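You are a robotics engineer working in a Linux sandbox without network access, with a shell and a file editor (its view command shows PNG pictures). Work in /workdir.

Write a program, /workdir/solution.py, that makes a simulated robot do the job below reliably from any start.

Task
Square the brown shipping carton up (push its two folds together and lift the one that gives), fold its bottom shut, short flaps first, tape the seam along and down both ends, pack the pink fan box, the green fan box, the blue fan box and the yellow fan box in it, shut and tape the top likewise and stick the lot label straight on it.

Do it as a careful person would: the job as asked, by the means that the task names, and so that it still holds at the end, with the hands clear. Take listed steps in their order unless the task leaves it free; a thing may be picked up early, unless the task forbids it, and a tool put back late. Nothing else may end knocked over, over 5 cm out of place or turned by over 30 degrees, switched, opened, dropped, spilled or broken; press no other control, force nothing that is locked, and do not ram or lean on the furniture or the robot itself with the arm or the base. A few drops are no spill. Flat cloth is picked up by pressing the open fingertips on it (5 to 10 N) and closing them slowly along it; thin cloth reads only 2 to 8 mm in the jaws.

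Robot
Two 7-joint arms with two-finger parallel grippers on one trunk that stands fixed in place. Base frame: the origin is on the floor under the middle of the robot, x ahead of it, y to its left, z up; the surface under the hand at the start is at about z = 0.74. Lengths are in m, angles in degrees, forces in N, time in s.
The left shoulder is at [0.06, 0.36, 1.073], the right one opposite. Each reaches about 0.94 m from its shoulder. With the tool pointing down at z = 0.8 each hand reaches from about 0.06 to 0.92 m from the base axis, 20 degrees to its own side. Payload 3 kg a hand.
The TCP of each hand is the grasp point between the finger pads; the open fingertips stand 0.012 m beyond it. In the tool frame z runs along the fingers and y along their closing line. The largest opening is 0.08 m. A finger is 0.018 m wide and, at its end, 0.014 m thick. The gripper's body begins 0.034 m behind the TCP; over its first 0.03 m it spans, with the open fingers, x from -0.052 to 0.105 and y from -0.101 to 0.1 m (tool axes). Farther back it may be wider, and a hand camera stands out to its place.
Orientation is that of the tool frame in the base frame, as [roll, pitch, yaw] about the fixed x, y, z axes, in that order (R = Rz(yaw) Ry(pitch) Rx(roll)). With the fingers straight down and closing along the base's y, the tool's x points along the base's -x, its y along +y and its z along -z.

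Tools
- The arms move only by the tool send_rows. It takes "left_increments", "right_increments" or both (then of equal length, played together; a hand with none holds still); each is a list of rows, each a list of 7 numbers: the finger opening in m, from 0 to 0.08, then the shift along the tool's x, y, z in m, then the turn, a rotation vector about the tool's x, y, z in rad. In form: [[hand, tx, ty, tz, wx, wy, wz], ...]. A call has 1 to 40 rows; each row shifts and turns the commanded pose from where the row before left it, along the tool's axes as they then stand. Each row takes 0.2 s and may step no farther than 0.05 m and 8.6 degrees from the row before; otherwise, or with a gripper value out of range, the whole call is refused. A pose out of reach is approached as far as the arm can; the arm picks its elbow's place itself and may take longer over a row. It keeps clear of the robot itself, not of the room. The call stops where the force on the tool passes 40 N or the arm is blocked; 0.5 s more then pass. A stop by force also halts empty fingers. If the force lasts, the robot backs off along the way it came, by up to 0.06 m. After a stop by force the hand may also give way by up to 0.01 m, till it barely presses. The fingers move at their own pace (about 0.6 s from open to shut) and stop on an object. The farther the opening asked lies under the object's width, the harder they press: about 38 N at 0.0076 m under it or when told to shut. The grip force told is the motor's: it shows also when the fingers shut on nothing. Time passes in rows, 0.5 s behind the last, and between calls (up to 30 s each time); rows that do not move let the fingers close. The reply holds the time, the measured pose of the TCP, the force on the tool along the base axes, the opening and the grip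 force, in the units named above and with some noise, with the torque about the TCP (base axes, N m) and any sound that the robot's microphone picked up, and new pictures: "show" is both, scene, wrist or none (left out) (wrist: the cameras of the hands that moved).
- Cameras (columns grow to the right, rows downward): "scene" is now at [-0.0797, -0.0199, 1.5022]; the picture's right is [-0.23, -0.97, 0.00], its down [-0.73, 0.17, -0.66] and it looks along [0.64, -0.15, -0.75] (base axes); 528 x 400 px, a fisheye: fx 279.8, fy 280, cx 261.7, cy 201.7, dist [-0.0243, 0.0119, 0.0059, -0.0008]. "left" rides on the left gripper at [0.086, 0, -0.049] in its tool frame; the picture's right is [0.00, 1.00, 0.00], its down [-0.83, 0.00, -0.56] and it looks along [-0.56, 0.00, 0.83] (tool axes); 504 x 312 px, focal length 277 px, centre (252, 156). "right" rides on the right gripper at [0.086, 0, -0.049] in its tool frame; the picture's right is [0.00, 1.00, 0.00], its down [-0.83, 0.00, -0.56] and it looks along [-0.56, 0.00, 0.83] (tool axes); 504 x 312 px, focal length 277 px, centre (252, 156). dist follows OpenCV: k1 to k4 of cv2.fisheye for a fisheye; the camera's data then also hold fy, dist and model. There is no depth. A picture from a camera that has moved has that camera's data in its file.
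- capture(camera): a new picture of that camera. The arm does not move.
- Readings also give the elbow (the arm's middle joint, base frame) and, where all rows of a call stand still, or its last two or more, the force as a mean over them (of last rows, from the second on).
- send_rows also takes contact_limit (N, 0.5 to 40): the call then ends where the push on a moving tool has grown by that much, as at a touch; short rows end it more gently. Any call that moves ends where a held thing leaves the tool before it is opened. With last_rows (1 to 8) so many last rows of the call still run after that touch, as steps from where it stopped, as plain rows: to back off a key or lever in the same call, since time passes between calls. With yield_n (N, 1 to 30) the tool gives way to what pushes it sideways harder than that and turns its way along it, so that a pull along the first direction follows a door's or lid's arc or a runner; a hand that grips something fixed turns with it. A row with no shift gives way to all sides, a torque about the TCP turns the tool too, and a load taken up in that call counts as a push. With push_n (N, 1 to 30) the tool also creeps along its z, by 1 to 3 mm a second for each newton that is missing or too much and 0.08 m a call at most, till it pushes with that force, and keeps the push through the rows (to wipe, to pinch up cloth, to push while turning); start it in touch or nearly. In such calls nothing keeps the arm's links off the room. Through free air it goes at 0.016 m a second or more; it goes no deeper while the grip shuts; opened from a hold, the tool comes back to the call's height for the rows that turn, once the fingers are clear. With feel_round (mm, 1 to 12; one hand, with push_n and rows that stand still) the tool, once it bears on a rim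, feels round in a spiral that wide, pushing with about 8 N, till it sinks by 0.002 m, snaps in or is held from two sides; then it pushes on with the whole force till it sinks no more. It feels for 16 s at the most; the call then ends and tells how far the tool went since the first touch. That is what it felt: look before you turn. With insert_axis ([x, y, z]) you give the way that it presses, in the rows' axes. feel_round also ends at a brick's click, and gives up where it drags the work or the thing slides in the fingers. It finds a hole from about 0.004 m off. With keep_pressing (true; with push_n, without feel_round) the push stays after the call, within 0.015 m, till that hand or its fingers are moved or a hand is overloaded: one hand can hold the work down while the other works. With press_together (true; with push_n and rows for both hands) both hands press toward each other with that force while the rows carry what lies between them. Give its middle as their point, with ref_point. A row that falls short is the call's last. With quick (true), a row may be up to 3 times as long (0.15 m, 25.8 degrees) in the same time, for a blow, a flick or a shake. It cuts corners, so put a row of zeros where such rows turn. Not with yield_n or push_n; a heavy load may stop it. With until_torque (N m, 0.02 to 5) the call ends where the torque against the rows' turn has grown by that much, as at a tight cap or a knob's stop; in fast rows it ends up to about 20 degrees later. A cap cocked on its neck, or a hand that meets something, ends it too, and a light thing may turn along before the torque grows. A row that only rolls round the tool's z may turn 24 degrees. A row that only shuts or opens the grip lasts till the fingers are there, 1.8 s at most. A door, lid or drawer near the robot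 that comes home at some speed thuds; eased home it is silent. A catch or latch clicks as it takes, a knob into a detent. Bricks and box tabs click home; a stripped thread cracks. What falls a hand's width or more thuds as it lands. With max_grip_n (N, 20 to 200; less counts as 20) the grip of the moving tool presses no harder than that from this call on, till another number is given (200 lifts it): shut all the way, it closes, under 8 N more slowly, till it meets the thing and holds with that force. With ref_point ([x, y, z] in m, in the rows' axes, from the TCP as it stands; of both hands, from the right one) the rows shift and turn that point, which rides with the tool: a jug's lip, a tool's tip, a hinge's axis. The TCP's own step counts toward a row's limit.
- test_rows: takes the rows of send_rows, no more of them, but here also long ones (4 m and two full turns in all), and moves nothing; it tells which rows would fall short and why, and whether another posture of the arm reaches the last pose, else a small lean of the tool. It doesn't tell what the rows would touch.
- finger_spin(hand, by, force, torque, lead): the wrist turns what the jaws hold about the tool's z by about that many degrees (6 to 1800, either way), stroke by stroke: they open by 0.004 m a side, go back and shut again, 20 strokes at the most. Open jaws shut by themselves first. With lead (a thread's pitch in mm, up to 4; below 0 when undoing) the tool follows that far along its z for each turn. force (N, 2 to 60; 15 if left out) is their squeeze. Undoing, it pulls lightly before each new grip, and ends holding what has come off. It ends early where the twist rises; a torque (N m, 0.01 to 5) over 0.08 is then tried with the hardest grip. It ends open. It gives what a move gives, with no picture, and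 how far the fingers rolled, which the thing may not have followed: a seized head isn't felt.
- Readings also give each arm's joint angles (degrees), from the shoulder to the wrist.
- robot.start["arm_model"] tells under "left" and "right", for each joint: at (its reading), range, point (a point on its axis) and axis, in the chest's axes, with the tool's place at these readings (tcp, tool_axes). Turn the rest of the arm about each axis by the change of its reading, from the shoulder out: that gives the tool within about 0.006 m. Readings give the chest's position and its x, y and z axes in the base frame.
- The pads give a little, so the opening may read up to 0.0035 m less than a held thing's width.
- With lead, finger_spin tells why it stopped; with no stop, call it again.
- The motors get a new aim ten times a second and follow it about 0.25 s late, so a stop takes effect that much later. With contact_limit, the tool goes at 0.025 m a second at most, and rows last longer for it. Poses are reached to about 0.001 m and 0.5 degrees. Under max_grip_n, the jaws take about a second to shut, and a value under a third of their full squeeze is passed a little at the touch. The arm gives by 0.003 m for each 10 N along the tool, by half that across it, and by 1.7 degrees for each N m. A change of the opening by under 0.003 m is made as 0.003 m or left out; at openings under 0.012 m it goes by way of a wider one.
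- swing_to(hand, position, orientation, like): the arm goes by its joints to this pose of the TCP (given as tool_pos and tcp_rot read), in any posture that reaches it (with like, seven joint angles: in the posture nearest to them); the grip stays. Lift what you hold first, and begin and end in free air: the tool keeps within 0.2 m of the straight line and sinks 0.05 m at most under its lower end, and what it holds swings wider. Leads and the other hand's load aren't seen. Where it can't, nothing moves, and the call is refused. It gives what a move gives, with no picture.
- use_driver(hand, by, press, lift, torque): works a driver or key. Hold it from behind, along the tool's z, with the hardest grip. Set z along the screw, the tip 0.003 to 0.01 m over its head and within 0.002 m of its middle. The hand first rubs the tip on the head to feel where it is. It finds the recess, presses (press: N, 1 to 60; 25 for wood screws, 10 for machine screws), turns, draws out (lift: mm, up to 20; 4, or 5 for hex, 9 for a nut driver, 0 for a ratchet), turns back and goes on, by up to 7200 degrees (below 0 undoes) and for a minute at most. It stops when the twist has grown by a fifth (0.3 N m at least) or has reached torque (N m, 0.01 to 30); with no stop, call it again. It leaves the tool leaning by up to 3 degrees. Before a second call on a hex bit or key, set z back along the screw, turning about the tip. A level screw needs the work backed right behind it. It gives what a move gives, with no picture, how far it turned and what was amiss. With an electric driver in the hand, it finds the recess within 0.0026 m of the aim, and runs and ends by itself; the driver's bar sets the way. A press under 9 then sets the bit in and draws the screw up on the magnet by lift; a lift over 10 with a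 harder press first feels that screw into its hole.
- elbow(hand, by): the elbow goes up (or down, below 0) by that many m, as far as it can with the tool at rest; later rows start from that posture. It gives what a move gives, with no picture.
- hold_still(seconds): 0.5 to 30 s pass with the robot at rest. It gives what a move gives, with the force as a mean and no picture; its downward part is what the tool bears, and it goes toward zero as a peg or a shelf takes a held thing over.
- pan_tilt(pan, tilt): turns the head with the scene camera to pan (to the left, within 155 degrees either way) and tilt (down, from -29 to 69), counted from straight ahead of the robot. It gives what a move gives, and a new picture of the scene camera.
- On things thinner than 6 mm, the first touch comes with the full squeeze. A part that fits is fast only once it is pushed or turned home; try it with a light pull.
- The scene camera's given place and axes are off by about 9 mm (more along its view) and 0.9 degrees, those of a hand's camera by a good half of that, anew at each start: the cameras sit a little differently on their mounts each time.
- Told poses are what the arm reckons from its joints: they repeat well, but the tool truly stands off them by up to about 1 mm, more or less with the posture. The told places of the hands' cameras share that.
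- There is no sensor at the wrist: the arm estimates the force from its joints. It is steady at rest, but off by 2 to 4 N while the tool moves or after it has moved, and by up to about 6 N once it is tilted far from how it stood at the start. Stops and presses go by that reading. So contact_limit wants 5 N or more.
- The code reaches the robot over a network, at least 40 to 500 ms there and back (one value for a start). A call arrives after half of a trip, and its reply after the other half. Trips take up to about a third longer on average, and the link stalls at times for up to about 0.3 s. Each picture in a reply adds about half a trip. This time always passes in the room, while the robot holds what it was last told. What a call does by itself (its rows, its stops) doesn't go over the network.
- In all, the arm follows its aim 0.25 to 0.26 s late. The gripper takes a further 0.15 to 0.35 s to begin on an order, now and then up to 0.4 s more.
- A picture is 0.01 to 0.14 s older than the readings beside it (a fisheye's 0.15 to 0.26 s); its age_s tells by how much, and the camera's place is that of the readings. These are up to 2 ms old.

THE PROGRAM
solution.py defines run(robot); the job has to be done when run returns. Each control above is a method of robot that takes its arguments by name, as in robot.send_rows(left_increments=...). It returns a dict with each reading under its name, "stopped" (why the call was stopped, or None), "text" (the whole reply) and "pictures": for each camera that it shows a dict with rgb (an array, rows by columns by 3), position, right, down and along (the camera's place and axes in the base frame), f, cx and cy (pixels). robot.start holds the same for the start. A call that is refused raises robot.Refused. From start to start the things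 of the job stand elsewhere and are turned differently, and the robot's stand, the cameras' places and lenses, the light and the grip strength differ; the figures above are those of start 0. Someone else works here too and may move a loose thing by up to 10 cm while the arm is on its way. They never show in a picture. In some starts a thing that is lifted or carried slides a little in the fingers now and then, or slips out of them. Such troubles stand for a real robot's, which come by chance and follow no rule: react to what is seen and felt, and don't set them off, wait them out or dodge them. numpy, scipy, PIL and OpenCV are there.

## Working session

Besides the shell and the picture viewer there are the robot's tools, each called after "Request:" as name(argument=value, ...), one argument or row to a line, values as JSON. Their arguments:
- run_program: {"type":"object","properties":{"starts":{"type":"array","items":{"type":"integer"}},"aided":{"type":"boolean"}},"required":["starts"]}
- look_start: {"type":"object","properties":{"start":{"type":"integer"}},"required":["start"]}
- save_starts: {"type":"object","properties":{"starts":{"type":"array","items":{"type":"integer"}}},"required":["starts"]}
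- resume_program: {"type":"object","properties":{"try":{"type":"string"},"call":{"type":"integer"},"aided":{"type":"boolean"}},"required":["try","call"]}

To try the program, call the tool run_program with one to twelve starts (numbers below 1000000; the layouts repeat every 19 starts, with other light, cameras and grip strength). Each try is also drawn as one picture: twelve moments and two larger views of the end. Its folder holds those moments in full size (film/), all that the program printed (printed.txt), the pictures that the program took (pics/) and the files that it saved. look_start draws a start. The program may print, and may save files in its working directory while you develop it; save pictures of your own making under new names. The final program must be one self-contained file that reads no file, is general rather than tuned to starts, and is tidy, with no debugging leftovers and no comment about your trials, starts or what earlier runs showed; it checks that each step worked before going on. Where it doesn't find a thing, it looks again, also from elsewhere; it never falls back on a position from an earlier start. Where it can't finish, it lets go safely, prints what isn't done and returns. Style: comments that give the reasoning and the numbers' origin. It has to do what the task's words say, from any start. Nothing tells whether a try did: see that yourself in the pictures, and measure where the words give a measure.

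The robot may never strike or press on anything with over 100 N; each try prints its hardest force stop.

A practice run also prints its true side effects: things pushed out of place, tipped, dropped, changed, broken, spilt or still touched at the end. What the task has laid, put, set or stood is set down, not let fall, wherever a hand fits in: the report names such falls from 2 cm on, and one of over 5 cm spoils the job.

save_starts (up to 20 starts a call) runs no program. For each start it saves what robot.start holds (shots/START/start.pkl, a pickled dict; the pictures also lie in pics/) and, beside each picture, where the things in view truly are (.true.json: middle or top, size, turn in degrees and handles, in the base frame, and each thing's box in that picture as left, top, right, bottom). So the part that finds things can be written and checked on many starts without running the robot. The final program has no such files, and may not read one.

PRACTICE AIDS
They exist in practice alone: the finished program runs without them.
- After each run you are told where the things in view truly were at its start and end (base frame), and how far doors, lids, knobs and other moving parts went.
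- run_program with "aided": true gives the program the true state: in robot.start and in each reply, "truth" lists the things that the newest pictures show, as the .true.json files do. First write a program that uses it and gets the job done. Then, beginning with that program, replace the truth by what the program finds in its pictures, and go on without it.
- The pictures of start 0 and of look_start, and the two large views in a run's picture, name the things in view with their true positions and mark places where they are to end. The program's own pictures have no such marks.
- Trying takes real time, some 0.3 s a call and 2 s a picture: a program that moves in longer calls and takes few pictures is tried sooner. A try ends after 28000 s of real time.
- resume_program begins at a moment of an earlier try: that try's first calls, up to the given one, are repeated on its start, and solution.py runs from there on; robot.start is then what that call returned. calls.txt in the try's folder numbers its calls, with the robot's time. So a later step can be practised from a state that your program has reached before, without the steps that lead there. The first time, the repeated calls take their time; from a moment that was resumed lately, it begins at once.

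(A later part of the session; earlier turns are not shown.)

```bash
cd /workdir && cut -c1-190 runs/062_start9/log.txt | head -48
```

```text
STEP 0 look at the table 0.0 cpu 1 carton None work None
  1.3 pan_t run>survey:1234  
  2.9 send_ fly>rise:1181 L [0.555 0.249 1.1  ] F[-1 -3  1] o0.080 J[  8  -8   4 124   1  64  12] R [ 0.581 -0.192  1.1  ] F[-2  0  0] o0.080 J[ 13  -1   5 116   0  66  18]  
  5.5 swing park>fly:1191 L [0.4  0.4  1.14] F[ 1 -2  1] o0.080 J[ -6 -40   0 145   0  74 -56]  
  8.7 swing park>fly:1191 R [ 0.359 -0.58   1.16 ] F[1 1 0] o0.080 J[-32 -34  -4 138  -2  76 -75]  
  9.7 send_ park>fly:1192 L [0.4  0.4  1.14] F[ 0 -1  0] o0.080 J[ -6 -39   0 145   0  75 -56] R [ 0.36  -0.579  1.16 ] F[ 1  1 -1] o0.080 J[-32 -34  -3 138  -2  76 -74]  
  13.4 swing outlooks>fly:1191 L [0.692 0.106 1.1  ] F[1 0 1] o0.080 J[  17   24    6   82   -3   75 -146]  
  14.6 send_ outlooks>fly:1192 L [0.693 0.107 1.048] F[1 0 0] o0.080 J[  16   25    7   88   -3   68 -147]  
  16.3 send_ fly>rise:1181 L [0.692 0.107 1.099] F[-1 -3 -2] o0.080 J[  16   23    7   82   -3   74 -147]  
  19.2 swing outlooks>fly:1191 L [0.513 0.232 1.1  ] F[ 2 -1  1] o0.080 J[ 13 -15   2 130   0  64 -64]  
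  20.4 send_ outlooks>fly:1192 L [0.513 0.232 1.048] F[-1 -1  2] o0.080 J[ 13 -12   2 135   0  56 -64]  
  22.1 send_ fly>rise:1181 L [0.513 0.232 1.1  ] F[ 1 -1  0] o0.080 J[ 13 -14   2 130   0  64 -65]  
  26.4 swing outlooks>fly:1191 L [0.406 0.002 1.1  ] F[1 0 0] o0.080 J[ 38 -10   8 125   1  64  75]  
  27.5 send_ outlooks>fly:1192 L [0.406 0.003 1.047] F[ 1 -2  0] o0.080 J[ 37  -7   8 130   1  57  75]  
  29.2 send_ fly>rise:1181 L [0.406 0.003 1.1  ] F[ 1 -1  0] o0.080 J[ 37 -10   9 126   2  64  74]  
  33.3 swing park>fly:1191 L [0.4  0.4  1.14] F[ 2 -3  0] o0.080 J[ -6 -40   0 145   0  74 -56]  
  34.3 send_ park>fly:1192 L [0.4  0.4  1.14] F[ 2 -3  0] o0.080 J[ -6 -39   0 145   0  75 -57]  
  37.6 swing outlooks>fly:1191 R [ 0.692 -0.376  1.101] F[0 1 0] o0.080 J[  -4   14    3   96   -1   70 -171]  
  38.9 send_ outlooks>fly:1192 R [ 0.692 -0.378  1.047] F[0 1 0] o0.080 J[  -4   16    3  101   -1   63 -171]  
  40.6 send_ fly>rise:1181 R [ 0.692 -0.377  1.099] F[ 0  1 -2] o0.080 J[  -5   14    3   96   -1   70 -171]  
  43.5 swing outlooks>fly:1191 R [ 0.513 -0.503  1.1  ] F[1 2 0] o0.080 J[-16 -14  -1 129   0  64 -97]  
  44.6 send_ outlooks>fly:1192 R [ 0.514 -0.501  1.047] F[0 1 0] o0.080 J[-16 -11  -1 135   0  56 -97]  
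  46.4 send_ fly>rise:1181 R [ 0.514 -0.501  1.1  ] F[ 0  0 -1] o0.080 J[-16 -14  -2 130   0  64 -97]  
  50.8 swing outlooks>fly:1191 R [ 0.406 -0.272  1.1  ] F[-1 -1  1] o0.080 J[ 14 -36   0 148   0  68  44]  
  52.0 send_ outlooks>fly:1192 R [ 0.406 -0.273  1.047] F[0 1 0] o0.080 J[ 14 -33   0 154   0  59  44]  
  53.7 send_ fly>rise:1181 R [ 0.406 -0.273  1.1  ] F[ 1  0 -1] o0.080 J[ 14 -36   0 148   0  68  44]  
  57.5 swing park>fly:1191 R [ 0.36 -0.58  1.16] F[0 0 0] o0.080 J[-32 -34  -4 138  -2  76 -74]  
  58.5 send_ park>fly:1192 R [ 0.36 -0.58  1.16] F[0 0 0] o0.080 J[-32 -34  -4 138  -2  76 -74]  
FIT card ['p000_s'] [ 0.5636 -0.2009 90.0278] m0.66 n315 | true [0.595, -0.135, 0.742] -90.0 0 bbf=0.0 btf=0.0 bw=178.0 fbf=0.0 ftf=0.0 lbf=0.0 ltf=0.0 lw=2.0 rbf=-0.0 rtf=-0.0 rw=2.0
FIT gun ['p000_s'] [ 0.5979 -0.5223  7.8091] m0.86 n110 | true [0.639, -0.561, 0.769] 10.0 0 
FIT white ['p000_s'] [ 0.7095  0.0946 -0.3176] m0.98 n49 | true [0.745, 0.08, 0.815] -90.0 0 
FIT pink ['p000_s'] [0.533  0.0815 0.3427] m0.99 n75 | true [0.56, 0.065, 0.759] 0.0 0 
FIT green ['p000_s'] [0.5355 0.1594 3.062 ] m0.92 n56 | true [0.56, 0.143, 0.759] 2.0 0 
FIT blue ['p000_s'] [ 0.541   0.3078 56.8833] m0.88 n50 | true [0.563, 0.295, 0.759] -121.0 0 
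FIT yellow ['p000_s'] [ 0.6636  0.234  55.6043] m0.84 n47 | true [0.692, 0.221, 0.759] 57.0 0 
FIT card ['p000_s', 'p001_l', 'p002_l'] [ 0.5961 -0.2201 90.0834] m0.96 n1726 | true [0.595, -0.135, 0.742] -90.0 0 bbf=0.0 btf=0.0 bw=178.0 fbf=0.0 ftf=0.0 lbf=0.0 ltf=0.0 lw=2.0 rbf=-0.0 r
FIT gun ['p000_s', 'p001_l', 'p002_l'] [ 0.6414 -0.5607 10.0248] m0.97 n381 | true [0.639, -0.561, 0.769] 10.0 0 
FIT white ['p000_s', 'p001_l', 'p002_l'] [ 0.7447  0.0799 -0.0638] m0.99 n177 | true [0.745, 0.08, 0.815] -90.0 0 
FIT pink ['p000_s', 'p001_l', 'p002_l'] [0.5601 0.0647 0.331 ] m0.91 n301 | true [0.56, 0.065, 0.759] 0.0 0 
FIT green ['p000_s', 'p001_l', 'p002_l'] [0.5598 0.1425 2.1947] m0.91 n242 | true [0.56, 0.143, 0.759] 2.0 0 
FIT blue ['p000_s', 'p001_l', 'p002_l'] [ 0.5628  0.2941 58.7967] m0.93 n211 | true [0.563, 0.295, 0.759] -121.0 0 
FIT yellow ['p000_s', 'p001_l', 'p002_l'] [ 0.6917  0.2207 56.7861] m0.90 n194 | true [0.692, 0.221, 0.759] 57.0 0 
FIT white ['p000_s'] [ 0.8945 -0.248   0.5168] m0.68 n122 | true [0.745, 0.08, 0.815] -90.0 0 
STEP 1 make room 58.5 cpu 6 carton [ 0.5961 -0.2201 90.0834] work None
  68.9 swing pick_box>fly:1191 L [0.594 0.065 1.1  ] F[-1 -1  0] o0.080 J[ 32  10  -3 102   0  68  29]  
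  70.8 send_ pick_box>fly:1192 L [0.593 0.064 0.901] F[0 0 0] o0.066 J[ 31  23  -2 114   1  43  29]  
FIT pink ['p007_l'] [0.5612 0.0637 0.1873] m1.00 n35 | true [0.56, 0.065, 0.759] 0.0 0 
  72.9 send_ move_box>pick_box:1292 L [0.594 0.064 0.805] F[0 0 1] o0.066 J[ 30  34  -1 113   1  33  28]  
```

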